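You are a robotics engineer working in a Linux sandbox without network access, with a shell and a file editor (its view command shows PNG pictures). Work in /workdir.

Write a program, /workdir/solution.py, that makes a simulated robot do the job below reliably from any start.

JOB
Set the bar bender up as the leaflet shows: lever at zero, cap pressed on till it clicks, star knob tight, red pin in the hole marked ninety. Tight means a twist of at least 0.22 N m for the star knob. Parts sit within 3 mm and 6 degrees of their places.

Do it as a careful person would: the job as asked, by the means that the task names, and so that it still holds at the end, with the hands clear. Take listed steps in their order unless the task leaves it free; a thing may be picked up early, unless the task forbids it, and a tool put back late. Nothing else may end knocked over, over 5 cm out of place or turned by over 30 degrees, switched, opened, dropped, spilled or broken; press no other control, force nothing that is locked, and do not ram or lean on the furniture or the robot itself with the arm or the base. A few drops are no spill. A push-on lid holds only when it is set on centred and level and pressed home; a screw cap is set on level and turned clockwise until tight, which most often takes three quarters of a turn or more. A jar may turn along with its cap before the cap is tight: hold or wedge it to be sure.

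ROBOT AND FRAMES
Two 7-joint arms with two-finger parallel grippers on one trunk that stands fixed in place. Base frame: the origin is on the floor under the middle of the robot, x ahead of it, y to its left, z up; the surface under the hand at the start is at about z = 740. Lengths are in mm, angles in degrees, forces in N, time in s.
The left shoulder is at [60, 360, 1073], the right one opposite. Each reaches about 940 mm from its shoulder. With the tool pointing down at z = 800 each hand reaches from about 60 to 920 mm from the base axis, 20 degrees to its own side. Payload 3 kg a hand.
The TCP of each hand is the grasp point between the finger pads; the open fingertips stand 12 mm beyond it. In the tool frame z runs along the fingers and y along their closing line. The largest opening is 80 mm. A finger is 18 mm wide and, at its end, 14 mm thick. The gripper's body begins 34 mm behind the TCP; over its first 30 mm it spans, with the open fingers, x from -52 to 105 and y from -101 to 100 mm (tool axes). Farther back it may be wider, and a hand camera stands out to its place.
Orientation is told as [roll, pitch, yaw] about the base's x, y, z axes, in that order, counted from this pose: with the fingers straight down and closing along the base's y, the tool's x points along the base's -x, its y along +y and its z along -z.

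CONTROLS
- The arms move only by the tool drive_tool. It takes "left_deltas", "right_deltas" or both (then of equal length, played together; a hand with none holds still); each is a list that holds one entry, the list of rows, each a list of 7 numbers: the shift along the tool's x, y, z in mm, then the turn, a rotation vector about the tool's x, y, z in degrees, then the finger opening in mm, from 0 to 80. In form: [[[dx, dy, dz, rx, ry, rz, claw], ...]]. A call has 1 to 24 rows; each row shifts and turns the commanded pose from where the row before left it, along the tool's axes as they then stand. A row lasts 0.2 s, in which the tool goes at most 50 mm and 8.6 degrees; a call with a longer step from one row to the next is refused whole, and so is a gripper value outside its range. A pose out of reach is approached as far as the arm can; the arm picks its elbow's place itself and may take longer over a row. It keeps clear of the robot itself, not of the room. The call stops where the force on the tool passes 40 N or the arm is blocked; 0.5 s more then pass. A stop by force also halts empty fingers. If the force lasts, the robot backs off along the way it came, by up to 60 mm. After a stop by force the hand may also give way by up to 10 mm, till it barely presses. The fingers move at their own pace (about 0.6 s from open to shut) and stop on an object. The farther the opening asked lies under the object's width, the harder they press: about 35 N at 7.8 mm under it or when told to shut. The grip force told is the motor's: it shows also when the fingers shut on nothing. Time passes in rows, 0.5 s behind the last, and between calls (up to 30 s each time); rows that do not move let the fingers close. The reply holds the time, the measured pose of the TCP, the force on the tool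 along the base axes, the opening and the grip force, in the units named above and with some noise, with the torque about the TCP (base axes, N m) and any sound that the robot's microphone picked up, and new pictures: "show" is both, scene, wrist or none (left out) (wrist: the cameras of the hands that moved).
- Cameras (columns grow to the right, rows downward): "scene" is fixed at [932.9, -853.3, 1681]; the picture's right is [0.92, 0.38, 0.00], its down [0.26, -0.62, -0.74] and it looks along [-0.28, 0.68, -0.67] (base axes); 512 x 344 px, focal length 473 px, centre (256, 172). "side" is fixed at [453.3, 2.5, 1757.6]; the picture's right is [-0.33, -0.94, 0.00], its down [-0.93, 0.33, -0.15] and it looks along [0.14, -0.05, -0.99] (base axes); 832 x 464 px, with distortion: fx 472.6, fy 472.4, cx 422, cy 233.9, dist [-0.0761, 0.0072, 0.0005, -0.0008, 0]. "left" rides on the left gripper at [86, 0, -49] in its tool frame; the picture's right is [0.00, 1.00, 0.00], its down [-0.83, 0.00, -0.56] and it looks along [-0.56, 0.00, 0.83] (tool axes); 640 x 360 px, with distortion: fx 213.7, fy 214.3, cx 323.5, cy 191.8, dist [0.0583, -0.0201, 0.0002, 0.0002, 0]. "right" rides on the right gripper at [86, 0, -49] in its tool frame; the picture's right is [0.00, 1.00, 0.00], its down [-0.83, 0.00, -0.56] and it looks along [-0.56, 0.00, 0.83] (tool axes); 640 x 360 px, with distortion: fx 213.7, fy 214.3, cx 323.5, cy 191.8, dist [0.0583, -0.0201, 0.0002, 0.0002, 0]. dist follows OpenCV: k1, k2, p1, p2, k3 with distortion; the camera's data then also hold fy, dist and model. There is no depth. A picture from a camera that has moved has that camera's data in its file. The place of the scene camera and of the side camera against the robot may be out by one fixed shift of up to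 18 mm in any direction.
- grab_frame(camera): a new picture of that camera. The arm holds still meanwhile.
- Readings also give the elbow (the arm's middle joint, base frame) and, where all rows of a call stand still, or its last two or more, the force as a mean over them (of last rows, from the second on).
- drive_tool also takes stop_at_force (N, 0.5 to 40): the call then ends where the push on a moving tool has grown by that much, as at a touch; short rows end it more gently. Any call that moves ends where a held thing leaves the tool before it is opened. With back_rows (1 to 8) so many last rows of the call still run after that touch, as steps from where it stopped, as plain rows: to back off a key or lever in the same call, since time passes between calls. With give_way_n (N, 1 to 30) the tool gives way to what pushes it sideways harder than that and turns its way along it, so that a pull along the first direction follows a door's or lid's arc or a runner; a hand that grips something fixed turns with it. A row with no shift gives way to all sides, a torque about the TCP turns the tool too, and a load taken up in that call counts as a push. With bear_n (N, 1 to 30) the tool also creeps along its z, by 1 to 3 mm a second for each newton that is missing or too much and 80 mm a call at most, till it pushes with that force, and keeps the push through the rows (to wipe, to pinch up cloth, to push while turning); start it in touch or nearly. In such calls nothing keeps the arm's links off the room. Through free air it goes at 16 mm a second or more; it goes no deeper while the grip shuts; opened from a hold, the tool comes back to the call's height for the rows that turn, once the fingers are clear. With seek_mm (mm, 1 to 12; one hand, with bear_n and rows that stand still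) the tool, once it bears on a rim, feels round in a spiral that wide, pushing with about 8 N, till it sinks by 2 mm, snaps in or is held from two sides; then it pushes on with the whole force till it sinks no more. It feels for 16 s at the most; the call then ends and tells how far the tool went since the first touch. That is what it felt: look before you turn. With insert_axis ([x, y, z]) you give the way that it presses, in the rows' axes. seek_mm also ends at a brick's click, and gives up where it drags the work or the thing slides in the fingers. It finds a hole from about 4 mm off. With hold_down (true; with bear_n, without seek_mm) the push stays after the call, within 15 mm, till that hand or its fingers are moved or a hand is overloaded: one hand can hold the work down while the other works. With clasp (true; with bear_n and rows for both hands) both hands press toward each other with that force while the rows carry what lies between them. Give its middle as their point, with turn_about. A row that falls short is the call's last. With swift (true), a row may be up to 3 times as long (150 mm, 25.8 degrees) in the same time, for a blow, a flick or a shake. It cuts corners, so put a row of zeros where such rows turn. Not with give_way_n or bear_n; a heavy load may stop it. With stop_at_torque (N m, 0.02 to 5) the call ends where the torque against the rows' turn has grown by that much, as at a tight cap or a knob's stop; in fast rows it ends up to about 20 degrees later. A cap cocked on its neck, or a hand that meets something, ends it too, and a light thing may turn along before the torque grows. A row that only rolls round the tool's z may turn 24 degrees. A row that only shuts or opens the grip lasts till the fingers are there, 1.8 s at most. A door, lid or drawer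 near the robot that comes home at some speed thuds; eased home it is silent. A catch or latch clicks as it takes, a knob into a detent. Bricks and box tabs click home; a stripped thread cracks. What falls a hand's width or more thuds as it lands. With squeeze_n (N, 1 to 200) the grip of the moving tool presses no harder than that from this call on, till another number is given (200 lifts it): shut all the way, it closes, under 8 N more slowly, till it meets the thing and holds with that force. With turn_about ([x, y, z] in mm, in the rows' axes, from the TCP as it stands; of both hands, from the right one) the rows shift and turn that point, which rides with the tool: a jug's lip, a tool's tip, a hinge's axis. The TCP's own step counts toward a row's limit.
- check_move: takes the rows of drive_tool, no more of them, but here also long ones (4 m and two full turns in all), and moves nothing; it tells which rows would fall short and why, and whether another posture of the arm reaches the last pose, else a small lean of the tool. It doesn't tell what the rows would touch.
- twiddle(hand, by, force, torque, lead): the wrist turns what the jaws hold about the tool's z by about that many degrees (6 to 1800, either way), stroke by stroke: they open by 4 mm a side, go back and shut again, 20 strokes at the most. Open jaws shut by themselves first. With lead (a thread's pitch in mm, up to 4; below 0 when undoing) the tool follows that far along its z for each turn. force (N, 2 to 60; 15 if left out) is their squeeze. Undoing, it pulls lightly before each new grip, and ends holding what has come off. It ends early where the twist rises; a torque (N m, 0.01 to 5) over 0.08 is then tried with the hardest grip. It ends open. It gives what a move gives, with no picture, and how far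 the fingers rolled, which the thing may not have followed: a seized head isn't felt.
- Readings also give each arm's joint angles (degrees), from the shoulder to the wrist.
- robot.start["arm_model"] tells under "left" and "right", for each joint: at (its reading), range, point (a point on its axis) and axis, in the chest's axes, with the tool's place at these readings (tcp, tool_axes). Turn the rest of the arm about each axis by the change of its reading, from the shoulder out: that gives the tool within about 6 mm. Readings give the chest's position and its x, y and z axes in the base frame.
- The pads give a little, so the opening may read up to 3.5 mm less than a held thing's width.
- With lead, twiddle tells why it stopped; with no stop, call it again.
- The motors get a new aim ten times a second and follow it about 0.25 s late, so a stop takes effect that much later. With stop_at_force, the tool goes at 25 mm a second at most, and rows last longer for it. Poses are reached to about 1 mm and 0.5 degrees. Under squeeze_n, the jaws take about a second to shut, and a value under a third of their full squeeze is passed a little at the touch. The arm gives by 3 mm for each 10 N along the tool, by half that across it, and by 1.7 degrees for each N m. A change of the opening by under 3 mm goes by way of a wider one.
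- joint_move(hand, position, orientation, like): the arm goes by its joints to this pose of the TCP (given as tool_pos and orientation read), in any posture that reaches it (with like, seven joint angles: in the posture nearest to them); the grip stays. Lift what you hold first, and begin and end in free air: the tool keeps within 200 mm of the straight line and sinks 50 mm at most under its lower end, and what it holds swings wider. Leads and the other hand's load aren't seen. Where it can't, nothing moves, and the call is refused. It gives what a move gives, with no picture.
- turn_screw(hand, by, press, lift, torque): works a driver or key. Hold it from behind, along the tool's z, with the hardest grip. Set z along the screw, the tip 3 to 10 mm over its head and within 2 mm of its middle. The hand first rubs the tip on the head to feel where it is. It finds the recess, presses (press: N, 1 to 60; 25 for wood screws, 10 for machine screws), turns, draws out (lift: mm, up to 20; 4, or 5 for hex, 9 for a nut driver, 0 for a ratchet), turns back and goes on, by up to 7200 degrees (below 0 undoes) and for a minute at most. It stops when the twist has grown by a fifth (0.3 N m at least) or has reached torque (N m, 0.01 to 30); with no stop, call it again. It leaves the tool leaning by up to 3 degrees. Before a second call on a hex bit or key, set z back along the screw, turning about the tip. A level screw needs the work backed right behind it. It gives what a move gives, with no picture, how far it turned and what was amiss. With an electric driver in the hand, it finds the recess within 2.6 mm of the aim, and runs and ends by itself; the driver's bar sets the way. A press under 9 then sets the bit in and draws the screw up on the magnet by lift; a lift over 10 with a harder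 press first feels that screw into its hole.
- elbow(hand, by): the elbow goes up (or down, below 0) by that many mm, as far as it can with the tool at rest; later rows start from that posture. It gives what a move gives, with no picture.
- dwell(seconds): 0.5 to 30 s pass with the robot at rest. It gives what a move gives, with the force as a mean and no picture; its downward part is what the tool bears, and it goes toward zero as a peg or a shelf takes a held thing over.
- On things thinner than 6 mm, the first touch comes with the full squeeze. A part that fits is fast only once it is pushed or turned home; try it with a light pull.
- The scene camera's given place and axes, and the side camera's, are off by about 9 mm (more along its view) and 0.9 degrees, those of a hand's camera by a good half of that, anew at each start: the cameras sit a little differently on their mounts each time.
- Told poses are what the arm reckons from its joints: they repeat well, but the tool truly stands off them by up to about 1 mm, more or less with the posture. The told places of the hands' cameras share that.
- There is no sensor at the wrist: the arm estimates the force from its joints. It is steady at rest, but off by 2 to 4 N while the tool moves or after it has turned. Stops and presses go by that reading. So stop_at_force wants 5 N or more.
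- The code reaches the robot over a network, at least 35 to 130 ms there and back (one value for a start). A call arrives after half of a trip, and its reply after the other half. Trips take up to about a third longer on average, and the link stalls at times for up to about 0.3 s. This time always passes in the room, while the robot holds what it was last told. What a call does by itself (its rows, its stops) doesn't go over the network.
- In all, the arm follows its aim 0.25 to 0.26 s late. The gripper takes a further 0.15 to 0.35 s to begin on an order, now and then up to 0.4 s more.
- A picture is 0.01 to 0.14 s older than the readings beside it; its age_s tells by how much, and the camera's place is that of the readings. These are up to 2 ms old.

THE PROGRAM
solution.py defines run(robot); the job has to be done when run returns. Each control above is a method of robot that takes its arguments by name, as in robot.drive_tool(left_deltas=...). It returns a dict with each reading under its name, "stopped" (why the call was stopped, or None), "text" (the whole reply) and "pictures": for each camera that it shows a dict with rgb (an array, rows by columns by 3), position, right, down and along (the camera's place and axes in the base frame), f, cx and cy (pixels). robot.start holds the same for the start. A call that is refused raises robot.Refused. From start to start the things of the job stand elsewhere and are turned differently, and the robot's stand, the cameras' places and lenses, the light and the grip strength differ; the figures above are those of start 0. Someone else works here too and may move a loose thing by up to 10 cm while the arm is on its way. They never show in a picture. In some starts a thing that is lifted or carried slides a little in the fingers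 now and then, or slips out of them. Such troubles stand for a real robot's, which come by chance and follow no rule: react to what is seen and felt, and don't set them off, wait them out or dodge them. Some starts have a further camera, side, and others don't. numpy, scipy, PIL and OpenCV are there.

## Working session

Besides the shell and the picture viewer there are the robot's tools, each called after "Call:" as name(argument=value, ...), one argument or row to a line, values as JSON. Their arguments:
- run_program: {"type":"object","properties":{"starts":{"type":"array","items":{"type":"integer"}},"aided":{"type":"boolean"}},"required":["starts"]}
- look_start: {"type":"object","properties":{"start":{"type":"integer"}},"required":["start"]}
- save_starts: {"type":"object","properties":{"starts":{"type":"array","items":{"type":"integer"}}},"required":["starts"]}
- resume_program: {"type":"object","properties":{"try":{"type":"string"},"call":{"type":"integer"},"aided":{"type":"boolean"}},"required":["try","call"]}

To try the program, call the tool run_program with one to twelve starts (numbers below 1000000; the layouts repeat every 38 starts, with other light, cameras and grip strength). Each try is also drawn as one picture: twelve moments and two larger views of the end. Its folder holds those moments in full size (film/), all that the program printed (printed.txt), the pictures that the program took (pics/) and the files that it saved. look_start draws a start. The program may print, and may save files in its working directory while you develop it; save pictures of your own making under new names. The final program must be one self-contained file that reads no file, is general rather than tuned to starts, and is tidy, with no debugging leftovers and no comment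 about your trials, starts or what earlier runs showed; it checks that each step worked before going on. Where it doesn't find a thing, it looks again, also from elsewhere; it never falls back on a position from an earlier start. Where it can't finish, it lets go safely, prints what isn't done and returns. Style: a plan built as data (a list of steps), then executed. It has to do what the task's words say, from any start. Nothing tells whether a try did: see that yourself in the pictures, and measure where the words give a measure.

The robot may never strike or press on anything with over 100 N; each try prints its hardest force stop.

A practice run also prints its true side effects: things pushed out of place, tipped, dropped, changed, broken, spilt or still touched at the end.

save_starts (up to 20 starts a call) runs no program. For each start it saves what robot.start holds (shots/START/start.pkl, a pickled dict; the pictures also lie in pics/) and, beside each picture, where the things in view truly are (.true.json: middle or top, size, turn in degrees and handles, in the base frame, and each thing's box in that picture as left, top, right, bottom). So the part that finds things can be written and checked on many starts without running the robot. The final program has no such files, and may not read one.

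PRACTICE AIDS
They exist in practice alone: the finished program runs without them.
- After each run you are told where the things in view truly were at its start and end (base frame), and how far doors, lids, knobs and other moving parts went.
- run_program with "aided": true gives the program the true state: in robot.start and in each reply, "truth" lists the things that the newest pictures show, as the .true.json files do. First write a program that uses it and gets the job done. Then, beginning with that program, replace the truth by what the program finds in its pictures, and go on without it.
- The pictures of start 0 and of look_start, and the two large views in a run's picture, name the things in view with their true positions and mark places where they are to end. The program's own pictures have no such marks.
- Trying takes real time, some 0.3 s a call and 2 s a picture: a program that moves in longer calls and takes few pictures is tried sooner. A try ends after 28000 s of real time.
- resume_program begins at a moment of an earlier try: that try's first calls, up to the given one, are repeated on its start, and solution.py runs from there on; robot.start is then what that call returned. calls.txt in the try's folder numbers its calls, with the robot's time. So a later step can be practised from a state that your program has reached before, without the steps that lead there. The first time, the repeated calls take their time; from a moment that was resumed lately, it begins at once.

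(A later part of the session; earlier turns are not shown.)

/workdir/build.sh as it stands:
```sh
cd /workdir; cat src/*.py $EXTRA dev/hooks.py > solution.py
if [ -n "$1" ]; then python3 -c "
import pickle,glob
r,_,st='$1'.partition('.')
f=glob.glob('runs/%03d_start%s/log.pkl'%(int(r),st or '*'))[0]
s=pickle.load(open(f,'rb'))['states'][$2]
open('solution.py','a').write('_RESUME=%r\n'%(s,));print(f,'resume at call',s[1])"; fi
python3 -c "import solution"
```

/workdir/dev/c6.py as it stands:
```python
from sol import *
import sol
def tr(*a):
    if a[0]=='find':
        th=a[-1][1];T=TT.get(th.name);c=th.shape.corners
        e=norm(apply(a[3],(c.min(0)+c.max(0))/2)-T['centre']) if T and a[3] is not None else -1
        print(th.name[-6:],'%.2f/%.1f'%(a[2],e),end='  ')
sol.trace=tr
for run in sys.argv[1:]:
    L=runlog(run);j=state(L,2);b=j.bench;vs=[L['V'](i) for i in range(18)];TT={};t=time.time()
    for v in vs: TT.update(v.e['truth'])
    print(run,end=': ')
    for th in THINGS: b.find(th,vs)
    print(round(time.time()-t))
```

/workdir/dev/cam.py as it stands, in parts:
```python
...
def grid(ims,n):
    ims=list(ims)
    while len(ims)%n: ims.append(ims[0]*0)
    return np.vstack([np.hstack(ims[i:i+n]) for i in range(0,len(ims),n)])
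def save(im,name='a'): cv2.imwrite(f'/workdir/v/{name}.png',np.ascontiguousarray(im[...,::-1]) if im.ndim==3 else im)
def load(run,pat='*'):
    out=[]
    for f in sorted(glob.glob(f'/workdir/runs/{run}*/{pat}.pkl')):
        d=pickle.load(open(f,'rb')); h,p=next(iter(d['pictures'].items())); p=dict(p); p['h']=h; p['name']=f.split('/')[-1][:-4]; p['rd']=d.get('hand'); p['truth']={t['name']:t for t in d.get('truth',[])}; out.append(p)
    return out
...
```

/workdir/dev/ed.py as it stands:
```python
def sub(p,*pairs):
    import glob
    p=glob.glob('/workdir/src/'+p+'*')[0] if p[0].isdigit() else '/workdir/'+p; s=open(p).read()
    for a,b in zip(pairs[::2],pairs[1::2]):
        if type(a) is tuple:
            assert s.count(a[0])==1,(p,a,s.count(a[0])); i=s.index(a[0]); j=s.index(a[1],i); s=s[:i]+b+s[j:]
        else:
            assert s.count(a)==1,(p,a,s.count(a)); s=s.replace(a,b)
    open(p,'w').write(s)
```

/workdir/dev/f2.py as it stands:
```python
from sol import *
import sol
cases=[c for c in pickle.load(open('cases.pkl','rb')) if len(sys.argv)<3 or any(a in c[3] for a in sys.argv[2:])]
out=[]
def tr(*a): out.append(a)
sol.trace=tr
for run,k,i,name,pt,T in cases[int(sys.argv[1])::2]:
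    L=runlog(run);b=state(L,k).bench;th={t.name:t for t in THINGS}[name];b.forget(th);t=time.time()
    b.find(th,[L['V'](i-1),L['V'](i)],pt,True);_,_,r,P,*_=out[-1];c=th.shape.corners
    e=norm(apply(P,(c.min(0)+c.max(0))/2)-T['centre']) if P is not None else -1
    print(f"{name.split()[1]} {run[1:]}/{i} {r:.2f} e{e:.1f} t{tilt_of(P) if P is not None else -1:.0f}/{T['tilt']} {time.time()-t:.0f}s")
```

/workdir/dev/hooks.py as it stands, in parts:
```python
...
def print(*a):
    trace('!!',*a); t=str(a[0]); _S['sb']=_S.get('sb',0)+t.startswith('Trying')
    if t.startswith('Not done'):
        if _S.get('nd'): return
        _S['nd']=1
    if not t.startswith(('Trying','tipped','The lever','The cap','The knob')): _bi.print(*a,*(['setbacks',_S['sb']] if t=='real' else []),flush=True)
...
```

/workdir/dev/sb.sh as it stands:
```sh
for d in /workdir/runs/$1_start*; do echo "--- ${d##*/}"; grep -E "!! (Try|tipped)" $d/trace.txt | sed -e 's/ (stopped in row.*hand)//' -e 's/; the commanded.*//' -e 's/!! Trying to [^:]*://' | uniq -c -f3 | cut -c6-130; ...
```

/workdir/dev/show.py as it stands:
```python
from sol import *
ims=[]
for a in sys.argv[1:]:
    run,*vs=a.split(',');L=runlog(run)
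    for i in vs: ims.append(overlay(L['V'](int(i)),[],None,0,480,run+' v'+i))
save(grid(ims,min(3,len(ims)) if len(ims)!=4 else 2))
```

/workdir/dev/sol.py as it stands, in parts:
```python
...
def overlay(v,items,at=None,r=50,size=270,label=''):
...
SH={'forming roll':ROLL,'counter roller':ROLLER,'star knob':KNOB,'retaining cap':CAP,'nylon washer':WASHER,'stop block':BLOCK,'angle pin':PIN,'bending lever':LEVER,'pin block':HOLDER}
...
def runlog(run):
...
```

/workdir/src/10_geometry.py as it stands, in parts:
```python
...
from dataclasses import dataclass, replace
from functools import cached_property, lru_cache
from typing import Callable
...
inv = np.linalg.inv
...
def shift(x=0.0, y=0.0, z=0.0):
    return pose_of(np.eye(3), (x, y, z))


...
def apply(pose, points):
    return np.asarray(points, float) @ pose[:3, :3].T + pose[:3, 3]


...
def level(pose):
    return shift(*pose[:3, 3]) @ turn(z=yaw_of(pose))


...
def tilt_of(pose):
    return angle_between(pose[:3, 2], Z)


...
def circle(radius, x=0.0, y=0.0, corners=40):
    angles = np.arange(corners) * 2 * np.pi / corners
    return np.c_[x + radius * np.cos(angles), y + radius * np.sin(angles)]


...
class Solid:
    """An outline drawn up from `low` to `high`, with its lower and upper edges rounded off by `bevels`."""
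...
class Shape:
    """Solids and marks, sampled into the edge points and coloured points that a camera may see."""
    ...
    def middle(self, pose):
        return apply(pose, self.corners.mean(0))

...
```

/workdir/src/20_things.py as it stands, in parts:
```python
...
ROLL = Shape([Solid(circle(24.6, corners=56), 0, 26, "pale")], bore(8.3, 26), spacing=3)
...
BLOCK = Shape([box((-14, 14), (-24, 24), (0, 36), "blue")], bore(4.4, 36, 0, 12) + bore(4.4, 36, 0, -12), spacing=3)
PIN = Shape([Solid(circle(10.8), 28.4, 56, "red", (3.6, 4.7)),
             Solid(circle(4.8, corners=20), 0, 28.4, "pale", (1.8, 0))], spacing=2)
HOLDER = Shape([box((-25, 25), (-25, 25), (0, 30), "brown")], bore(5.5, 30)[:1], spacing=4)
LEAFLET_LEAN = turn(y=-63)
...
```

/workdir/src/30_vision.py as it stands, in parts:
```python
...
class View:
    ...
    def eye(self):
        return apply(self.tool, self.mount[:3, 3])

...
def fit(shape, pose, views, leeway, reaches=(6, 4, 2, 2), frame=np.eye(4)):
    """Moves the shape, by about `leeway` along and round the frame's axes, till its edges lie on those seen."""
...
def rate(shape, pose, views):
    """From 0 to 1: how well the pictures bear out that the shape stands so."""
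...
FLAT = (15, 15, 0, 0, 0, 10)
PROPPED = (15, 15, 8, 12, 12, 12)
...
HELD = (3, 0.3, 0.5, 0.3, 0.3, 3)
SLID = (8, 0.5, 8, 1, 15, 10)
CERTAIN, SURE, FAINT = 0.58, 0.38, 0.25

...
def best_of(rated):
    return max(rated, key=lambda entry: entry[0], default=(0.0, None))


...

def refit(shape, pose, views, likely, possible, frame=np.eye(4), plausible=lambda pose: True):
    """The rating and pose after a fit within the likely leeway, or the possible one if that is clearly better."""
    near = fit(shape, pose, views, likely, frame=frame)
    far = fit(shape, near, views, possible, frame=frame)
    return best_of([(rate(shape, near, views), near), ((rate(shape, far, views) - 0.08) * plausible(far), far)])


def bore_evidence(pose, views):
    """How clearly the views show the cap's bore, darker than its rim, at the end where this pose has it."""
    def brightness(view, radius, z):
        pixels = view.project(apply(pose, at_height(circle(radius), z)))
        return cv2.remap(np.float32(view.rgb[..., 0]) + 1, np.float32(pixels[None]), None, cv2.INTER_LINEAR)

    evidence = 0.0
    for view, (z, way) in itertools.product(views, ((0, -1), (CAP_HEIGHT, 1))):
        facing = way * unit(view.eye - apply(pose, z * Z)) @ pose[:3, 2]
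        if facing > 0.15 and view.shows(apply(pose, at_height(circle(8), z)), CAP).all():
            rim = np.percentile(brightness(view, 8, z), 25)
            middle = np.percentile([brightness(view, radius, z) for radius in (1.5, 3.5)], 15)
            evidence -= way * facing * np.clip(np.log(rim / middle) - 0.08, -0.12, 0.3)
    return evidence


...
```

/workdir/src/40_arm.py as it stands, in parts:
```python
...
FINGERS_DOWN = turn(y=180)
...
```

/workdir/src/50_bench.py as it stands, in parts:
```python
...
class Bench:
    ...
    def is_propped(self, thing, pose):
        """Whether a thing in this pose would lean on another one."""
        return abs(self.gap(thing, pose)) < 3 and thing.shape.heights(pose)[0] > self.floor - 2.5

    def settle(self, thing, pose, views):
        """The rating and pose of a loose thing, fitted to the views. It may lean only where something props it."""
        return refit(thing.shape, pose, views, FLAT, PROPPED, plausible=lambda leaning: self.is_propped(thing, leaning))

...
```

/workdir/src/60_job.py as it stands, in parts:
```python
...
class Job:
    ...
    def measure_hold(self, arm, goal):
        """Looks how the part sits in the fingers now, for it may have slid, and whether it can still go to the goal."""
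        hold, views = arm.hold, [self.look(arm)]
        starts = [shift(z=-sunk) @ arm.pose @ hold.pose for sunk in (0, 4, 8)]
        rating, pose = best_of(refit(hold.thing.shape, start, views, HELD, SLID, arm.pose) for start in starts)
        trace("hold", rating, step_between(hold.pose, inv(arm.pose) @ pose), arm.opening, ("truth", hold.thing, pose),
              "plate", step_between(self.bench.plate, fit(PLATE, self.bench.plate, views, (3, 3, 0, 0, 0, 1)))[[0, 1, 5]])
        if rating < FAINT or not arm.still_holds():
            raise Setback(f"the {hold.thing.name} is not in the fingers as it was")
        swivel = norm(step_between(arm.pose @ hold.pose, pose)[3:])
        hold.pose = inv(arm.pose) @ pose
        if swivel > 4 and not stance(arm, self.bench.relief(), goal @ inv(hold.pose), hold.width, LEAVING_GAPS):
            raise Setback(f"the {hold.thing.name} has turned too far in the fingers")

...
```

```bash
cd /workdir/dev; cat > h9.py <<'E'
from sol import *
H=pickle.load(open('holds.pkl','rb'));Ls={};G={}
for x in H:
    if x['run'].startswith('024') and x['i']%5 or abs(x['dt'])>30: continue
    L=Ls.setdefault(x['run'],runlog(x['run']));v=L['V'](x['i']);sh=SH[x['name']];c=sh.corners
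    a=((HELD,SLID,SWIVELLED),) if 'SWIVELLED' in globals() else (HELD,SLID)
    r,Q=best_of(refit(sh,shift(z=-s)@x['P'],[v],*a,v.tool) for s in(0,4,8))
    F=level(x['T']@FINGERS_DOWN)[:3,:3]
    G.setdefault((x['name'][-6:],tilt_of(FINGERS_DOWN@inv(x['T'])@x['P'])>22),[]).append([*((apply(Q,(c.min(0)+c.max(0))/2)-x['t']['centre'])@F),tilt_of(Q)-x['t']['tilt'],r])
for g in sorted(G): print(*g,len(G[g]),np.mean(G[g],0).round(1),np.std(G[g],0)[:4].round(1),np.abs(G[g]).max(0)[:4].round(1),round(np.min(G[g],0)[4],2))
E
python3 h9.py; python3 - <<'E'
from ed import sub
sub('20',('PIN = Shape','HOLDER ='),'''PIN = Shape([Solid(circle(10.9), 30, 56, "red", (1, 4.7)), Solid(circle(4.85, corners=20), 0, 30, "pale", (1.5, 0))],
            spacing=2)
''')
sub('30',('def refit','def bore_evidence'),'''def refit(shape, pose, views, leeways, frame=np.eye(4), plausible=lambda pose: True):
    """The rating and pose after fits within ever wider leeways; a wider fit has to be plausible and clearly better."""
    options = []
    for wider, leeway in enumerate(leeways):
        pose = fit(shape, pose, views, leeway, frame=frame)
        if not wider or plausible(pose):
            options.append((rate(shape, pose, views) - 0.08 * wider, pose))
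    return best_of(options)


''','SLID = (8, 0.5, 8, 1, 15, 10)\n','SLID = (8, 0.5, 8, 0.3, 0.3, 3)\nSWIVELLED = (8, 0.5, 8, 1, 15, 10)\n')
sub('50','''        return refit(thing.shape, pose, views, FLAT, PROPPED, plausible=lambda leaning: self.is_propped(thing, leaning))''','''        return refit(thing.shape, pose, views, (FLAT, PROPPED), plausible=partial(self.is_propped, thing))''')
sub('10','import cached_property, lru_cache','import cached_property, lru_cache, partial')
sub('60','''        starts = [shift(z=-sunk) @ arm.pose @ hold.pose for sunk in (0, 4, 8)]
        rating, pose = best_of(refit(hold.thing.shape, start, views, HELD, SLID, arm.pose) for start in starts)
''','''        rating, pose = best_of(refit(hold.thing.shape, shift(z=-sunk) @ arm.pose @ hold.pose, views,
                                     (HELD, SLID, SWIVELLED), arm.pose) for sunk in (0, 4, 8))
''')
E
echo; python3 h9.py
```

```text
 block False 23 [ 0.3  0.  -0.   0.3  0.7] [0.4 0.5 0.4 0.1] [0.8 1.1 0.8 0.6] 0.63
 block True 2 [-0.1  0.1 -0.2  0.   0.8] [0.2 0.2 0.2 0.1] [0.2 0.3 0.4 0.1] 0.81
 lever False 58 [-0.1  0.2 -0.2 -0.2  0.7] [1.2 0.6 0.9 0.5] [3.2 1.6 2.4 1.7] 0.68
g roll False 23 [0.4 0.2 0.2 0.7 0.8] [0.5 0.4 0.5 0.7] [1.7 0.9 1.3 3.9] 0.56
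g roll True 3 [ 0.6 -0.3  0.3  0.1  0.7] [0.3 0.2 0.7 0.2] [1.  0.5 1.2 0.2] 0.66
le pin False 24 [-0.2  0.3  0.3  0.3  0.8] [0.6 0.4 0.4 0.8] [1.7 0.8 1.5 3.9] 0.73
le pin True 18 [0.  0.1 0.5 2.3 0.6] [1.9 0.5 0.8 4.1] [ 4.1  1.2  2.  11.3] 0.5
ng cap False 27 [-0.2  0.2  0.2  0.1  0.7] [0.6 0.6 0.5 0.2] [1.1 1.4 1.3 0.6] 0.49
ng cap True 36 [ 0.4  0.1 -0.2  0.   0.7] [0.6 0.5 0.9 0.8] [1.4 1.6 3.  2.9] 0.6
r knob False 20 [-0.   0.2 -0.1 -0.1  0.8] [0.4 0.4 0.4 0.6] [0.8 0.8 0.8 1.6] 0.67
r knob True 21 [-0.   0.  -0.4 -0.6  0.7] [1.2 0.4 1.4 1.8] [2.8 0.9 5.5 5.6] 0.64
roller False 24 [0.5 0.3 0.1 0.2 0.8] [0.4 0.4 0.5 0.2] [1.1 1.2 1.5 0.6] 0.69
roller True 3 [-0.2 -0.3  0.5  0.2  0.6] [0.2 0.4 0.2 0.4] [0.4 0.8 0.8 0.6] 0.53
washer False 34 [ 1.   0.1 -0.3  0.2  0.7] [0.4 0.4 0.4 0.1] [1.9 1.  1.3 0.4] 0.58

 block False 23 [ 0.3  0.  -0.   0.3  0.7] [0.4 0.5 0.4 0.1] [0.8 1.1 0.8 0.6] 0.63
 block True 2 [-0.1  0.1 -0.2  0.   0.8] [0.2 0.2 0.2 0.1] [0.2 0.3 0.4 0.1] 0.81
 lever False 58 [-0.1  0.2 -0.2 -0.2  0.7] [1.2 0.6 0.9 0.5] [3.2 1.6 2.4 1.7] 0.68
g roll False 23 [0.3 0.2 0.2 0.6 0.8] [0.8 0.4 0.5 0.2] [2.4 0.9 1.  1.3] 0.54
g roll True 3 [ 0.6 -0.3  0.3  0.1  0.7] [0.3 0.2 0.7 0.2] [1.  0.5 1.2 0.2] 0.66
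le pin False 24 [-0.   0.3  0.2  0.2  0.8] [0.6 0.4 0.4 0.2] [1.4 0.8 1.3 0.6] 0.75
le pin True 18 [-0.1  0.1 -0.2 -0.6  0.7] [0.9 0.5 0.7 0.7] [2.9 1.3 2.3 2.9] 0.58
ng cap False 27 [-0.2  0.2  0.2  0.1  0.7] [0.6 0.6 0.5 0.2] [1.1 1.4 1.3 0.6] 0.49
ng cap True 36 [ 0.3  0.1 -0.2 -0.1  0.7] [0.6 0.5 0.8 0.9] [1.4 1.6 1.8 4. ] 0.58
r knob False 20 [-0.   0.2 -0.1 -0.1  0.8] [0.4 0.4 0.4 0.6] [0.8 0.8 0.8 1.6] 0.67
r knob True 21 [-0.4  0.  -0.2 -1.6  0.7] [1.4 0.4 1.4 2.6] [3.2 0.9 5.5 6.7] 0.61
roller False 24 [0.5 0.3 0.1 0.2 0.8] [0.4 0.4 0.5 0.2] [1.1 1.2 1.5 0.6] 0.69
roller True 3 [-0.2 -0.3  0.5  0.2  0.6] [0.2 0.4 0.2 0.4] [0.4 0.8 0.8 0.6] 0.53
washer False 34 [ 1.   0.1 -0.3  0.2  0.7] [0.4 0.4 0.4 0.1] [1.9 1.  1.3 0.4] 0.58
```

```bash
cd /workdir/dev; cat > h10.py <<'E'
from sol import *
H=pickle.load(open('holds.pkl','rb'));ims=[]
for x in H:
    if x['name']!='forming roll' or tilt_of(FINGERS_DOWN@inv(x['T'])@x['P'])>22: continue
    L=runlog(x['run']);v=L['V'](x['i']);sh=ROLL
    r,Q=best_of(refit(sh,shift(z=-s)@x['P'],[v],(HELD,SLID,SWIVELLED),v.tool) for s in(0,4,8))
    F=level(x['T']@FINGERS_DOWN)[:3,:3];e=(apply(Q,13*Z)-x['t']['centre'])@F
    if abs(e[0])>1.1 or r<.65:
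        n=fit(sh,x['P'],[v],HELD,frame=v.tool)
        print(x['run'],x['i'],e,round(r,2),'prior',-x['err']@F,'near',(apply(n,13*Z)-x['t']['centre'])@F,round(rate(sh,n,[v]),2))
        ims+=[overlay(v,[],sh.middle(Q),40,250,x['run']),overlay(v,[(sh,x['P'])],sh.middle(Q),40,250,'prior'),overlay(v,[(sh,Q)],sh.middle(Q),40,250,'fit')]
save(grid(ims[:12],6))
E
python3 h10.py
```

```text
021.3 35 [ 1.73  0.36 -0.78] 0.81 prior [ 0.75  0.33 -0.8 ] near [ 1.73  0.36 -0.78] 0.81
022.17 40 [-2.42 -0.1   1.03] 0.54 prior [-0.44 -0.11 -0.24] near [-2.42 -0.1   1.03] 0.54
022.7 35 [ 1.16  0.04 -0.41] 0.83 prior [ 0.63 -0.03 -0.5 ] near [ 1.16  0.04 -0.41] 0.83
```

View /workdir/v/a.png

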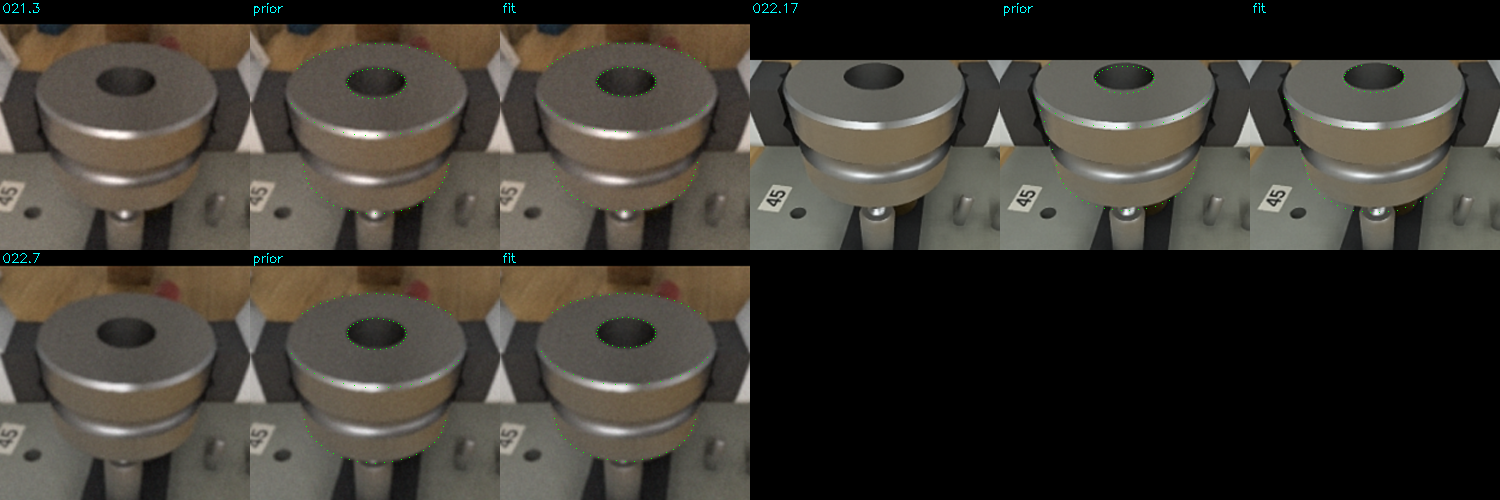

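```bash
cd /workdir/dev; cat f2.sh; (python3 c6.py 22.7 22.17 26.38 26.39 26.40 26.41 26.42 26.46 26.52 26.53 > /tmp/c6.txt 2>&1 &) ; timeout 550 sh f2.sh 2>&1 | cut -c1-150 | tail -40; cut -c1-200 /tmp/c6.txt
```

```text
export OMP_NUM_THREADS=1; python3 f2.py 0 $@ > /tmp/a & python3 f2.py 1 $@ > /tmp/b; wait; sort /tmp/a /tmp/b | paste - - - 
block 23.10/107 0.79 e0.5 t90/90 4s	block 23.10/112 0.67 e0.4 t0/180 3s	cap 17.2/31 0.82 e1.2 t180/180 7s
cap 17.2/47 0.62 e0.5 t0/0 4s	cap 20.6/52 0.84 e1.3 t180/180 3s	cap 20.6/68 0.84 e0.7 t90/90 3s
cap 23.10/37 0.83 e1.1 t0/0 4s	cap 23.10/41 0.79 e0.7 t90/89 3s	cap 23.13/44 0.87 e0.5 t0/0 4s
cap 23.13/50 0.74 e0.4 t0/0 2s	cap 23.13/54 0.81 e0.9 t180/180 4s	cap 23.13/59 0.79 e0.9 t90/90 2s
cap 23.5/37 0.61 e0.9 t180/180 3s	cap 23.5/41 0.62 e0.5 t180/180 2s	cap 23.5/46 0.75 e0.3 t90/90 3s
cap 23.5/50 0.66 e0.6 t0/0 2s	cap 23.6/38 0.78 e0.9 t180/180 3s	cap 23.6/43 0.81 e1.0 t90/90 2s
cap 23.7/43 0.76 e0.9 t180/180 3s	cap 23.7/47 0.81 e0.9 t180/180 1s	cap 23.7/52 0.76 e1.0 t90/90 3s
cap 23.7/56 0.69 e0.5 t0/0 1s	knob 21.18/46 0.60 e0.9 t65/65 39s	knob 23.10/98 0.62 e1.3 t65/65 21s
lever 22.18/21 0.81 e1.1 t0/0 88s	lever 23.9/21 0.48 e1.4 t117/118 62s	pin 17.1/55 0.67 e0.8 t90/91 6s
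pin 21.15/53 0.81 e0.7 t0/0 13s	pin 22.11/54 0.88 e0.7 t0/0 8s	pin 22.18/58 0.80 e0.8 t0/0 6s
pin 23.10/120 0.70 e24.9 t90/90 5s	pin 23.10/129 0.81 e0.2 t180/180 3s	roll 17.4/39 0.78 e0.9 t0/0 14s
roll 23.10/50 0.71 e0.6 t90/90 12s	roll 23.13/68 0.71 e1.2 t90/90 14s	roll 23.5/59 0.58 e0.7 t90/90 24s
roll 23.7/65 0.62 e1.0 t90/90 12s	roller 20.10/29 0.81 e0.2 t0/0 7s	roller 20.13/29 0.83 e0.4 t0/0 6s
roller 20.5/27 0.75 e0.3 t0/0 7s	roller 20.6/27 0.79 e0.4 t0/0 7s	roller 20.6/39 0.85 e0.9 t90/90 7s
roller 20.6/44 0.80 e1.1 t0/180 6s	roller 20.7/27 0.79 e0.3 t0/0 6s	roller 20.9/27 0.84 e0.7 t0/0 7s
roller 22.16/27 0.73 e0.5 t0/0 7s	roller 22.17/22 0.83 e0.2 t0/0 7s	roller 23.10/29 0.81 e0.3 t90/90 4s
roller 23.13/30 0.83 e1.2 t0/0 7s	roller 23.13/36 0.75 e1.3 t90/90 4s	roller 23.5/29 0.71 e0.5 t90/90 3s
roller 23.6/30 0.87 e1.1 t90/90 3s	roller 23.7/29 0.78 e0.7 t0/0 6s	roller 23.7/33 0.75 e0.5 t90/90 4s
washer 17.2/60 0.81 e1.1 t0/0 6s	washer 17.4/47 0.80 e0.7 t0/0 7s	washer 21.16/40 0.75 e0.5 t0/0 7s
```

```bash
cd /workdir/dev; grep -E " v12[0-2] " ../runs/023_start10/trace.txt | cut -c1-170; python3 - <<'E'
from sol import *
L=runlog('23.10')
for i in(119,120,121): print(L['views'][i]['truth'].get('angle pin'))
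E
sleep 120; cut -c1-200 /tmp/c6.txt; pgrep -f c6.py
```

```text
1336s c486 v120 find angle pin 0.49 <524.0 -193.9 747.4 yaw -150.0 tilt 84> True 
1336s c486 v120 plan left 13.37 <481.9 -211.9 768.7 yaw -153.7 lean -39 v> 40 <726.7 16.6 787.8 yaw -89.9 lean 42 v>
1354s c494 v121 follow angle pin 0.48 0.48 [0.66 0.18 0 -0.15 -0.06 -1.51] 
1358s c497 v122 follow angle pin 0.46 0.43 [-0.21 0 0 0 0 -0.02] 
1363s c499 v122 grip 18.70 22.8 [-8.88 -4.58 12.89]
None
None
None
22.7:  lever 0.72/0.7   block 0.71/1.1   block 0.65/0.4  g roll 0.68/0.9  roller 0.78/0.3  r knob 0.71/0.3  washer 0.71/0.8  ng cap 0.74/0.7  le pin 0.79/0.6  46
22.17:  lever 0.62/0.6   block 0.74/0.5   block 0.74/0.2  g roll 0.66/0.7  roller 0.79/0.6  r knob 0.77/0.4  washer 0.68/0.5  ng cap 0.81/1.1  le pin 0.83/0.6  42
26.38:  lever 0.76/1.1   block 0.68/0.7   block 0.69/0.6  g roll 0.70/0.5  roller 0.75/0.6  r knob 0.72/1.1  washer 0.72/1.0  ng cap 0.76/1.0  le pin 0.82/0.5  39
26.39:  lever 0.74/2.3   block 0.83/1.3   block 0.57/0.7  g roll 0.63/0.7  roller 0.63/1.4  r knob 0.72/1.2  washer 0.80/1.0  ng cap 0.53/2.2  le pin 0.52/3.0  43
26.40:  lever 0.54/0.8   block 0.79/0.9   block 0.70/0.6  g roll 0.73/0.8  roller 0.83/0.9  r knob 0.73/1.5  washer 0.74/0.9  ng cap 0.81/0.7  le pin 0.81/1.2  35
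26.41:  lever 0.76/0.8   block 0.79/0.7   block 0.71/0.2  g roll 0.64/0.4  roller 0.71/0.3  r knob 0.74/0.6  washer 0.75/1.0  ng cap 0.84/1.1  le pin 0.64/0.3  24
26.42:  lever 0.61/0.8   block 0.71/1.6   block 0.64/0.9  g roll 0.63/0.7  roller 0.64/0.7  r knob 0.68/0.8  washer 0.72/1.5  ng cap 0.61/1.8  le pin 0.71/2.5  26
26.46:  lever 0.63/1.2   block 0.59/0.5   block 0.62/0.9  g roll 0.68/0.5  roller 0.70/0.5  r knob 0.61/1.1  washer 0.71/1.4  ng cap 0.68/1.0  le pin 0.66/1.1  25
26.52:  lever 0.75/0.6   block 0.58/0.6   block 0.67/0.3  g roll 0.62/0.6  roller 0.79/0.7  r knob 0.71/0.5  washer 0.79/0.5  ng cap 0.90/0.5  le pin 0.68/0.9  25
26.53:  lever 0.72/1.9   block 0.73/0.6   block 0.73/0.4  g roll 0.61/0.8  roller 0.79/0.6  r knob 0.75/1.2  washer 0.78/0.4  ng cap 0.86/1.2  le pin 0.83/1.4  26
```

```bash
cd /workdir; sh build.sh; df -h . | tail -1; free -m | head -2
```

```text
/dev/vda        252G  4.0G   78G   5% /
               total        used        free      shared  buff/cache   available
Mem:            3984         396        3247          13         579        3588
```

Call:
run_program(
  starts=[43,44,45,47,48,49,50,51,54,55,56,57],
  aided=true,
)

```text
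start 43: the program ran to its end; ended at 761 s after 281 calls; force stops 0; side effects: none; picture: runs/029_start43/film.png
truly, at the start (base frame, mm): bending lever middle [618.0, -185.0, 762.0], turned -66.0 degrees; counter roller middle [728.0, 345.0, 753.0], turned -103.0 degrees; forming roll middle [599.0, 42.0, 753.0], turned 76.0 degrees; nylon washer middle [588.0, 281.0, 744.0], turned 172.0 degrees; stop block middle [646.0, -377.0, 758.0], turned 48.0 degrees; angle pin middle [760.0, -415.0, 768.0], turned -82.0 degrees; retaining cap middle [520.0, 239.0, 747.0], turned -20.0 degrees; star knob middle [792.0, 262.0, 754.0], turned 147.0 degrees; pin block middle [805.0, -320.0, 755.0], turned -90.0 degrees
truly, at the end (base frame, mm): bending lever middle [755.0, -76.0, 778.0], turned -90.0 degrees; counter roller middle [756.0, -16.0, 779.0], turned -102.0 degrees; forming roll middle [755.0, 30.0, 779.0], turned 37.0 degrees; nylon washer middle [755.0, 30.0, 796.0], turned 172.0 degrees; stop block middle [697.0, -13.0, 774.0], turned -90.0 degrees; angle pin middle [822.0, 50.0, 768.0], turned -32.0 degrees; retaining cap middle [755.0, -17.0, 800.0], turned -20.0 degrees; star knob middle [755.0, 30.0, 815.0], turned 123.0 degrees
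The bar bender is set up.
real 1322 cpu 117 MB 234 setbacks 0

start 44: the program ran to its end; ended at 725 s after 259 calls; force stops 0; side effects: none; picture: runs/029_start44/film.png
truly, at the start (base frame, mm): bending lever middle [684.0, -143.0, 762.0], turned -25.0 degrees; counter roller middle [519.0, 174.0, 753.0], turned -16.0 degrees; forming roll middle [441.0, 131.0, 753.0], turned -55.0 degrees; nylon washer middle [720.0, 278.0, 744.0], turned 114.0 degrees; stop block middle [376.0, -17.0, 758.0], turned 5.0 degrees; angle pin middle [831.0, -311.0, 768.0], turned -176.0 degrees; retaining cap middle [595.0, 453.0, 747.0], turned -148.0 degrees; star knob middle [725.0, 472.0, 754.0], turned 85.0 degrees; pin block middle [705.0, -270.0, 755.0], turned -90.0 degrees
truly, at the end (base frame, mm): bending lever middle [654.0, -26.0, 778.0], turned -91.0 degrees; counter roller middle [655.0, 33.0, 779.0], turned -46.0 degrees; forming roll middle [655.0, 80.0, 779.0], turned -54.0 degrees; nylon washer middle [655.0, 80.0, 796.0], turned 114.0 degrees; stop block middle [597.0, 37.0, 774.0], turned 90.0 degrees; angle pin middle [722.0, 101.0, 768.0], turned 164.0 degrees; retaining cap middle [655.0, 33.0, 800.0], turned -148.0 degrees; star knob middle [655.0, 80.0, 815.0], turned 57.0 degrees
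The bar bender is set up.
real 1248 cpu 106 MB 235 setbacks 1

start 45: the program ran to its end; ended at 1083 s after 355 calls; force stops 0; side effects: none; picture: runs/029_start45/film.png
truly, at the start (base frame, mm): bending lever middle [761.0, -186.0, 762.0], turned -3.0 degrees; counter roller middle [813.0, 346.0, 753.0], turned 166.0 degrees; forming roll middle [814.0, 427.0, 753.0], turned -124.0 degrees; nylon washer middle [734.0, 313.0, 744.0], turned 164.0 degrees; stop block middle [552.0, -178.0, 758.0], turned -134.0 degrees; angle pin middle [660.0, -243.0, 768.0], turned -173.0 degrees; retaining cap middle [740.0, 374.0, 747.0], turned -53.0 degrees; star knob middle [796.0, 235.0, 754.0], turned -102.0 degrees; pin block middle [805.0, -320.0, 755.0], turned -90.0 degrees
truly, at the end (base frame, mm): bending lever middle [755.0, -76.0, 778.0], turned -90.0 degrees; counter roller middle [755.0, -16.0, 779.0], turned 166.0 degrees; forming roll middle [755.0, 31.0, 779.0], turned -124.0 degrees; nylon washer middle [751.0, 104.0, 760.0], turned 153.0 degrees; stop block middle [552.0, -178.0, 758.0], turned -134.0 degrees; angle pin middle [660.0, -243.0, 768.0], turned -173.0 degrees; retaining cap middle [755.0, -16.0, 801.0], turned 133.0 degrees; star knob middle [796.0, 235.0, 754.0], turned -102.0 degrees
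Not done: put the washer on the post.
real 1746 cpu 384 MB 234 setbacks 13

start 47: the program ran to its end; ended at 699 s after 253 calls; force stops 0; side effects: none; picture: runs/029_start47/film.png
truly, at the start (base frame, mm): bending lever middle [606.0, -213.0, 762.0], turned -4.0 degrees; counter roller middle [542.0, 252.0, 753.0], turned 68.0 degrees; forming roll middle [656.0, 304.0, 753.0], turned -98.0 degrees; nylon washer middle [555.0, 382.0, 744.0], turned -93.0 degrees; stop block middle [533.0, -372.0, 758.0], turned 15.0 degrees; angle pin middle [687.0, -305.0, 768.0], turned -5.0 degrees; retaining cap middle [710.0, 194.0, 747.0], turned 15.0 degrees; star knob middle [804.0, 289.0, 754.0], turned 79.0 degrees; pin block middle [755.0, -320.0, 755.0], turned -90.0 degrees
truly, at the end (base frame, mm): bending lever middle [705.0, -76.0, 778.0], turned -90.0 degrees; counter roller middle [706.0, -16.0, 779.0], turned 68.0 degrees; forming roll middle [705.0, 31.0, 779.0], turned -98.0 degrees; nylon washer middle [705.0, 30.0, 796.0], turned -93.0 degrees; stop block middle [647.0, -13.0, 774.0], turned -89.0 degrees; angle pin middle [772.0, 51.0, 768.0], turned 35.0 degrees; retaining cap middle [706.0, -17.0, 801.0], turned 15.0 degrees; star knob middle [705.0, 30.0, 815.0], turned 52.0 degrees
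The bar bender is set up.
real 1238 cpu 100 MB 234 setbacks 0

start 48: the program ran to its end; ended at 759 s after 277 calls; force stops 0; side effects: none; picture: runs/029_start48/film.png
truly, at the start (base frame, mm): bending lever middle [533.0, -221.0, 762.0], turned 7.0 degrees; counter roller middle [638.0, 172.0, 753.0], turned 70.0 degrees; forming roll middle [722.0, 146.0, 753.0], turned 101.0 degrees; nylon washer middle [419.0, 0.0, 744.0], turned 135.0 degrees; stop block middle [470.0, -325.0, 758.0], turned 109.0 degrees; angle pin middle [767.0, -345.0, 768.0], turned -164.0 degrees; retaining cap middle [397.0, 234.0, 747.0], turned 34.0 degrees; star knob middle [578.0, 361.0, 754.0], turned 143.0 degrees; pin block middle [705.0, -370.0, 755.0], turned -90.0 degrees
truly, at the end (base frame, mm): bending lever middle [654.0, -126.0, 778.0], turned -91.0 degrees; counter roller middle [655.0, -67.0, 779.0], turned 69.0 degrees; forming roll middle [655.0, -20.0, 779.0], turned 101.0 degrees; nylon washer middle [655.0, -20.0, 796.0], turned 135.0 degrees; stop block middle [597.0, -63.0, 774.0], turned -90.0 degrees; angle pin middle [722.0, 1.0, 768.0], turned -163.0 degrees; retaining cap middle [655.0, -67.0, 801.0], turned 32.0 degrees; star knob middle [655.0, -20.0, 815.0], turned 124.0 degrees
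The bar bender is set up.
real 1295 cpu 118 MB 235 setbacks 1

start 49: the program ran to its end; ended at 762 s after 274 calls; force stops 0; side effects: none; picture: runs/029_start49/film.png
truly, at the start (base frame, mm): bending lever middle [798.0, -70.0, 762.0], turned -6.0 degrees; counter roller middle [780.0, 395.0, 753.0], turned 171.0 degrees; forming roll middle [687.0, 380.0, 753.0], turned 9.0 degrees; nylon washer middle [683.0, 506.0, 744.0], turned -132.0 degrees; stop block middle [585.0, -193.0, 758.0], turned -101.0 degrees; angle pin middle [863.0, -168.0, 768.0], turned 163.0 degrees; retaining cap middle [595.0, 258.0, 747.0], turned 127.0 degrees; star knob middle [850.0, 424.0, 754.0], turned -102.0 degrees; pin block middle [805.0, -220.0, 755.0], turned -90.0 degrees
truly, at the end (base frame, mm): bending lever middle [754.0, 24.0, 778.0], turned -91.0 degrees; counter roller middle [754.0, 83.0, 779.0], turned 141.0 degrees; forming roll middle [755.0, 131.0, 779.0], turned 9.0 degrees; nylon washer middle [755.0, 131.0, 796.0], turned -132.0 degrees; stop block middle [697.0, 88.0, 774.0], turned -90.0 degrees; angle pin middle [822.0, 151.0, 768.0], turned -178.0 degrees; retaining cap middle [755.0, 83.0, 800.0], turned 127.0 degrees; star knob middle [755.0, 130.0, 815.0], turned -128.0 degrees
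The bar bender is set up.
real 1321 cpu 120 MB 234 setbacks 0

start 50: the program ran to its end; ended at 732 s after 265 calls; force stops 0; side effects: none; picture: runs/029_start50/film.png
truly, at the start (base frame, mm): bending lever middle [577.0, -94.0, 762.0], turned 1.0 degrees; counter roller middle [711.0, 542.0, 753.0], turned 63.0 degrees; forming roll middle [564.0, 311.0, 753.0], turned -57.0 degrees; nylon washer middle [705.0, 321.0, 744.0], turned 39.0 degrees; stop block middle [705.0, -151.0, 758.0], turned -99.0 degrees; angle pin middle [643.0, -274.0, 768.0], turned -167.0 degrees; retaining cap middle [520.0, 528.0, 747.0], turned -62.0 degrees; star knob middle [647.0, 429.0, 754.0], turned 137.0 degrees; pin block middle [705.0, -220.0, 755.0], turned -90.0 degrees
truly, at the end (base frame, mm): bending lever middle [655.0, 24.0, 778.0], turned -90.0 degrees; counter roller middle [655.0, 84.0, 779.0], turned 62.0 degrees; forming roll middle [655.0, 130.0, 779.0], turned -57.0 degrees; nylon washer middle [655.0, 131.0, 796.0], turned 39.0 degrees; stop block middle [597.0, 87.0, 774.0], turned 90.0 degrees; angle pin middle [722.0, 151.0, 768.0], turned 143.0 degrees; retaining cap middle [656.0, 84.0, 801.0], turned -61.0 degrees; star knob middle [655.0, 130.0, 815.0], turned 111.0 degrees
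The bar bender is set up.
real 1261 cpu 108 MB 235 setbacks 1

start 51: the program ran to its end; ended at 856 s after 324 calls; force stops 0; side effects: none; picture: runs/029_start51/film.png
truly, at the start (base frame, mm): bending lever middle [629.0, -224.0, 762.0], turned 6.0 degrees; counter roller middle [586.0, 8.0, 753.0], turned -150.0 degrees; forming roll middle [558.0, 363.0, 753.0], turned -59.0 degrees; nylon washer middle [785.0, 364.0, 744.0], turned -53.0 degrees; stop block middle [623.0, -120.0, 758.0], turned -103.0 degrees; angle pin middle [730.0, -362.0, 768.0], turned 56.0 degrees; retaining cap middle [670.0, 431.0, 747.0], turned 4.0 degrees; star knob middle [777.0, 292.0, 754.0], turned -98.0 degrees; pin block middle [805.0, -320.0, 755.0], turned -90.0 degrees
truly, at the end (base frame, mm): bending lever middle [755.0, -76.0, 778.0], turned -90.0 degrees; counter roller middle [755.0, -16.0, 779.0], turned -150.0 degrees; forming roll middle [755.0, 30.0, 779.0], turned -59.0 degrees; nylon washer middle [755.0, 30.0, 796.0], turned -53.0 degrees; stop block middle [697.0, -13.0, 774.0], turned 90.0 degrees; angle pin middle [822.0, 51.0, 768.0], turned -37.0 degrees; retaining cap middle [756.0, -17.0, 801.0], turned 4.0 degrees; star knob middle [755.0, 30.0, 815.0], turned -145.0 degrees
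The bar bender is set up.
real 1406 cpu 150 MB 238 setbacks 2

start 54: the program ran to its end; ended at 720 s after 260 calls; force stops 0; side effects: none; picture: runs/029_start54/film.png
truly, at the start (base frame, mm): bending lever middle [648.0, -325.0, 762.0], turned 1.0 degrees; counter roller middle [485.0, 108.0, 753.0], turned 34.0 degrees; forming roll middle [413.0, 196.0, 753.0], turned 84.0 degrees; nylon washer middle [589.0, 175.0, 744.0], turned -71.0 degrees; stop block middle [731.0, -252.0, 758.0], turned 95.0 degrees; angle pin middle [642.0, -553.0, 768.0], turned -137.0 degrees; retaining cap middle [578.0, 116.0, 747.0], turned 178.0 degrees; star knob middle [872.0, 274.0, 754.0], turned -123.0 degrees; pin block middle [705.0, -420.0, 755.0], turned -90.0 degrees; leaflet middle [889.0, -21.0, 873.0], turned -86.0 degrees
truly, at the end (base frame, mm): bending lever middle [655.0, -176.0, 778.0], turned -90.0 degrees; counter roller middle [656.0, -117.0, 779.0], turned 34.0 degrees; forming roll middle [655.0, -70.0, 779.0], turned 84.0 degrees; nylon washer middle [655.0, -70.0, 796.0], turned -70.0 degrees; stop block middle [597.0, -113.0, 774.0], turned -90.0 degrees; angle pin middle [722.0, -49.0, 768.0], turned -137.0 degrees; retaining cap middle [656.0, -117.0, 801.0], turned 179.0 degrees; star knob middle [655.0, -70.0, 815.0], turned -128.0 degrees
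The bar bender is set up.
real 1239 cpu 107 MB 235 setbacks 1

start 55: the program ran to its end; ended at 782 s after 279 calls; force stops 0; side effects: none; picture: runs/029_start55/film.png
truly, at the start (base frame, mm): bending lever middle [620.0, -174.0, 762.0], turned 0.0 degrees; counter roller middle [630.0, -85.0, 753.0], turned 102.0 degrees; forming roll middle [801.0, 162.0, 753.0], turned -5.0 degrees; nylon washer middle [493.0, 137.0, 744.0], turned -94.0 degrees; stop block middle [598.0, -326.0, 758.0], turned -132.0 degrees; angle pin middle [790.0, -271.0, 768.0], turned 36.0 degrees; retaining cap middle [660.0, 274.0, 747.0], turned 110.0 degrees; star knob middle [721.0, 258.0, 754.0], turned 54.0 degrees; pin block middle [705.0, -270.0, 755.0], turned -90.0 degrees
truly, at the end (base frame, mm): bending lever middle [655.0, -27.0, 778.0], turned -90.0 degrees; counter roller middle [655.0, 33.0, 779.0], turned 162.0 degrees; forming roll middle [655.0, 80.0, 779.0], turned -85.0 degrees; nylon washer middle [655.0, 80.0, 796.0], turned -94.0 degrees; stop block middle [597.0, 37.0, 774.0], turned 90.0 degrees; angle pin middle [722.0, 101.0, 768.0], turned 15.0 degrees; retaining cap middle [655.0, 33.0, 800.0], turned 109.0 degrees; star knob middle [655.0, 80.0, 815.0], turned 46.0 degrees
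The bar bender is set up.
real 1337 cpu 119 MB 237 setbacks 0

start 56: the program ran to its end; ended at 1058 s after 360 calls; force stops 0; side effects: none; picture: runs/029_start56/film.png
truly, at the start (base frame, mm): bending lever middle [673.0, -145.0, 762.0], turned 5.0 degrees; counter roller middle [865.0, 116.0, 753.0], turned 71.0 degrees; forming roll middle [542.0, 317.0, 753.0], turned 13.0 degrees; nylon washer middle [719.0, 309.0, 744.0], turned -106.0 degrees; stop block middle [586.0, -315.0, 758.0], turned 63.0 degrees; angle pin middle [836.0, -216.0, 768.0], turned -42.0 degrees; retaining cap middle [571.0, 227.0, 747.0], turned -92.0 degrees; star knob middle [706.0, 452.0, 754.0], turned -180.0 degrees; pin block middle [755.0, -270.0, 755.0], turned -90.0 degrees
truly, at the end (base frame, mm): bending lever middle [706.0, -26.0, 778.0], turned -90.0 degrees; counter roller middle [706.0, 33.0, 779.0], turned 121.0 degrees; forming roll middle [705.0, 80.0, 779.0], turned 19.0 degrees; nylon washer middle [705.0, 80.0, 796.0], turned -106.0 degrees; stop block middle [647.0, 37.0, 774.0], turned -90.0 degrees; angle pin middle [772.0, 100.0, 768.0], turned -107.0 degrees; retaining cap middle [705.0, 33.0, 800.0], turned -93.0 degrees; star knob middle [705.0, 80.0, 815.0], turned -160.0 degrees
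The bar bender is set up.
real 1661 cpu 252 MB 234 setbacks 4

start 57: the program ran to its end; ended at 694 s after 255 calls; force stops 0; side effects: none; picture: runs/029_start57/film.png
truly, at the start (base frame, mm): bending lever middle [569.0, -270.0, 762.0], turned 3.0 degrees; counter roller middle [574.0, 200.0, 753.0], turned 45.0 degrees; forming roll middle [504.0, -77.0, 753.0], turned -59.0 degrees; nylon washer middle [689.0, 212.0, 744.0], turned -85.0 degrees; stop block middle [559.0, -417.0, 758.0], turned -15.0 degrees; angle pin middle [840.0, -327.0, 768.0], turned -106.0 degrees; retaining cap middle [603.0, 283.0, 747.0], turned -137.0 degrees; star knob middle [774.0, 267.0, 754.0], turned -32.0 degrees; pin block middle [705.0, -370.0, 755.0], turned -90.0 degrees
truly, at the end (base frame, mm): bending lever middle [656.0, -126.0, 778.0], turned -90.0 degrees; counter roller middle [655.0, -66.0, 779.0], turned 46.0 degrees; forming roll middle [655.0, -20.0, 779.0], turned -9.0 degrees; nylon washer middle [655.0, -20.0, 796.0], turned -84.0 degrees; stop block middle [597.0, -63.0, 774.0], turned 90.0 degrees; angle pin middle [722.0, 1.0, 768.0], turned -106.0 degrees; retaining cap middle [655.0, -67.0, 800.0], turned -136.0 degrees; star knob middle [655.0, -20.0, 815.0], turned -59.0 degrees
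The bar bender is set up.
real 1197 cpu 100 MB 234 setbacks 0
```

```bash
cd /workdir; sh dev/sb.sh 029 | cut -c1-130 | grep -B1 -v "^--" | grep -v "^--$"; awk '/step 10 /{f=1} f' runs/029_start45/trace.txt | cut -c1-165 | head -34
```

```text
--- 029_start44
 1 159s c44 v18  the bending lever or a thing beside it lies differently now.
--- 029_start45
 1 291s c108 v31  stopped in row 19 (left hand): the held thing left the tool
 2 338s c128 v39  the retaining cap is not seen where it was.
 1 576s c240 v67  stopped in row 21 (left hand): the held thing left the tool
 9 621s c251 v73  the fingers can't get at the nylon washer.
--- 029_start48
 1 669s c238 v51  stopped in row 8 (right hand): the held thing left the tool
--- 029_start50
 1 384s c165 v42  the star knob or a thing beside it lies differently now.
--- 029_start51
 1 385s c169 v42  stopped in row 7 (left hand): the held thing left the tool
 1 779s c287 v64  stopped in row 9 (left hand): the held thing left the tool
--- 029_start54
 1 157s c44 v18  the bending lever or a thing beside it lies differently now.
--- 029_start56
 1 326s c125 v34  the forming roll or a thing beside it lies differently now.
 1 415s c177 v44  stopped in row 18 (left hand): the held thing left the tool
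 1 514s c200 v52  stopped in row 7 (left hand): the held thing left the tool
 1 954s c318 v74  stopped in row 14 (right hand): the held thing left the tool
556s c228 v65 == step 10 put the washer on the post
556s c228 v65 plan left 2.62 <733.3 313.3 753.8 yaw -40.0 lean 0 v> 50 <754.9 30.8 805.8 yaw -39.9 lean -0 v>
562s c234 v66 follow nylon washer 0.86 0.86 [-0.03 0.46 0 0 0 0] E[-0.7 0.8 -0.5]
562s c234 v66 follow star knob 0.89 0.89 [0.95 -0.49 0 0 0 -0.44] E[-0.0 0.7 -1.0]
567s c237 v67 follow nylon washer 0.86 0.86 [0.28 -0.17 0 0 0 0] E[-0.5 0.6 -0.5]
572s c239 v67 grip 30.90 25.8 [-0.03 0.30 9.99]
576s c240 v67   * drive_tool {} row 21 (left hand): the held thing left the tool {} [0.7, -0.2, -1.6] [-0.04, 0.06, 0.02] 0.00
576s c240 v67 !! Trying to put the washer on the post: stopped in row 21 (left hand): the held thing left the tool; the commanded pose is now the measured one.
586s c244 v69 find nylon washer 0.55 <952.3 6.9 780.2 yaw 99.8 tilt 31> True E[203.3 -98.3 24.1 tilt 31/0]
607s c248 v71 find nylon washer 0.39 <968.3 86.2 755.0 yaw 45.5 tilt 90> True E[213.9 -20.7 -5.0 tilt 90/0]
621s c251 v73 on seat bending lever 0.80 0.64 [-0.33 0.12 0 0 0 0.31] E[0.4 0.4 -0.5 yaw 0.4]
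621s c251 v73 !! The lever stands 0.3 degrees from zero.
621s c251 v73 !! Trying to put the washer on the post: the fingers can't get at the nylon washer.
635s c255 v75 find nylon washer 0.35 <964.8 -50.1 775.4 yaw 49.3 tilt 59> True E[210.6 -151.9 17.7 tilt 59/0]
635s c255 v75 on seat nylon washer 0.14 0.09 [0.01 -0.07 0 0 0 0] E[3.9 -73.3 35.5]
656s c259 v77 find nylon washer 0.36 <662.4 258.5 755.0 yaw 174.6 tilt 90> True E[-93.1 154.4 -5.0 tilt 89/0]
656s c259 v77 on seat nylon washer 0.18 0.09 [-0.01 0.01 0 0 0 0] E[3.9 -73.2 35.5]
685s c265 v79 find nylon washer 0.47 <965.4 -193.5 755.0 yaw -160.3 tilt 90> True E[213.5 -293.1 -5.0 tilt 90/0]
706s c269 v81 find nylon washer 0.50 <963.0 -193.9 755.0 yaw -174.2 tilt 90> True E[212.6 -293.5 -5.0 tilt 90/0]
721s c272 v83 on seat bending lever 0.81 0.65 [-0.14 0.10 0 0 0 0.22] E[0.4 0.4 -0.5 yaw 0.4]
721s c272 v83 !! The lever stands 0.2 degrees from zero.
721s c272 v83 !! Trying to put the washer on the post: the fingers can't get at the nylon washer.
736s c276 v85 find nylon washer 0.38 <955.1 -168.0 755.0 yaw 0.0> True E[204.1 -272.0 -0.5]
751s c279 v87 on seat bending lever 0.79 0.64 [-0.10 0.19 0 0 0 0.18] E[0.4 0.5 -0.5 yaw 0.3]
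751s c279 v87 !! The lever stands 0.2 degrees from zero.
751s c279 v87 !! Trying to put the washer on the post: the fingers can't get at the nylon washer.
766s c283 v89 find nylon washer 0.41 <954.0 -183.4 771.0 yaw 72.6 tilt 90> True E[202.8 -291.9 11.0 tilt 90/0]
781s c286 v91 on seat bending lever 0.78 0.63 [-0.18 0.10 0 0 0 0.22] E[0.3 0.4 -0.5 yaw 0.3]
781s c286 v91 !! The lever stands 0.2 degrees from zero.
781s c286 v91 !! Trying to put the washer on the post: the fingers can't get at the nylon washer.
795s c290 v93 find nylon washer 0.43 <953.9 -193.0 771.0 yaw 92.2 tilt 90> True E[203.0 -292.5 11.0 tilt 89/0]
810s c293 v95 on seat bending lever 0.79 0.63 [-0.20 0.13 0 0 0 0.15] E[0.2 0.4 -0.5 yaw 0.3]
810s c293 v95 !! The lever stands 0.1 degrees from zero.
810s c293 v95 !! Trying to put the washer on the post: the fingers can't get at the nylon washer.
```

```bash
cd /workdir/dev; python3 show.py 29.45,68,69,76,77; cat f2.py
```

```text
from sol import *
import sol
cases=[c for c in pickle.load(open('cases.pkl','rb')) if len(sys.argv)<3 or any(a in c[3] for a in sys.argv[2:])]
out=[]
def tr(*a): out.append(a)
sol.trace=tr
for run,k,i,name,pt,T in cases[int(sys.argv[1])::2]:
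    L=runlog(run);b=state(L,k).bench;th={t.name:t for t in THINGS}[name];b.forget(th);t=time.time()
    b.find(th,[L['V'](i-1),L['V'](i)],pt,True);_,_,r,P,*_=out[-1];c=th.shape.corners
    e=norm(apply(P,(c.min(0)+c.max(0))/2)-T['centre']) if P is not None else -1
    print(f"{name.split()[1]} {run[1:]}/{i} {r:.2f} e{e:.1f} t{tilt_of(P) if P is not None else -1:.0f}/{T['tilt']} {time.time()-t:.0f}s")
```

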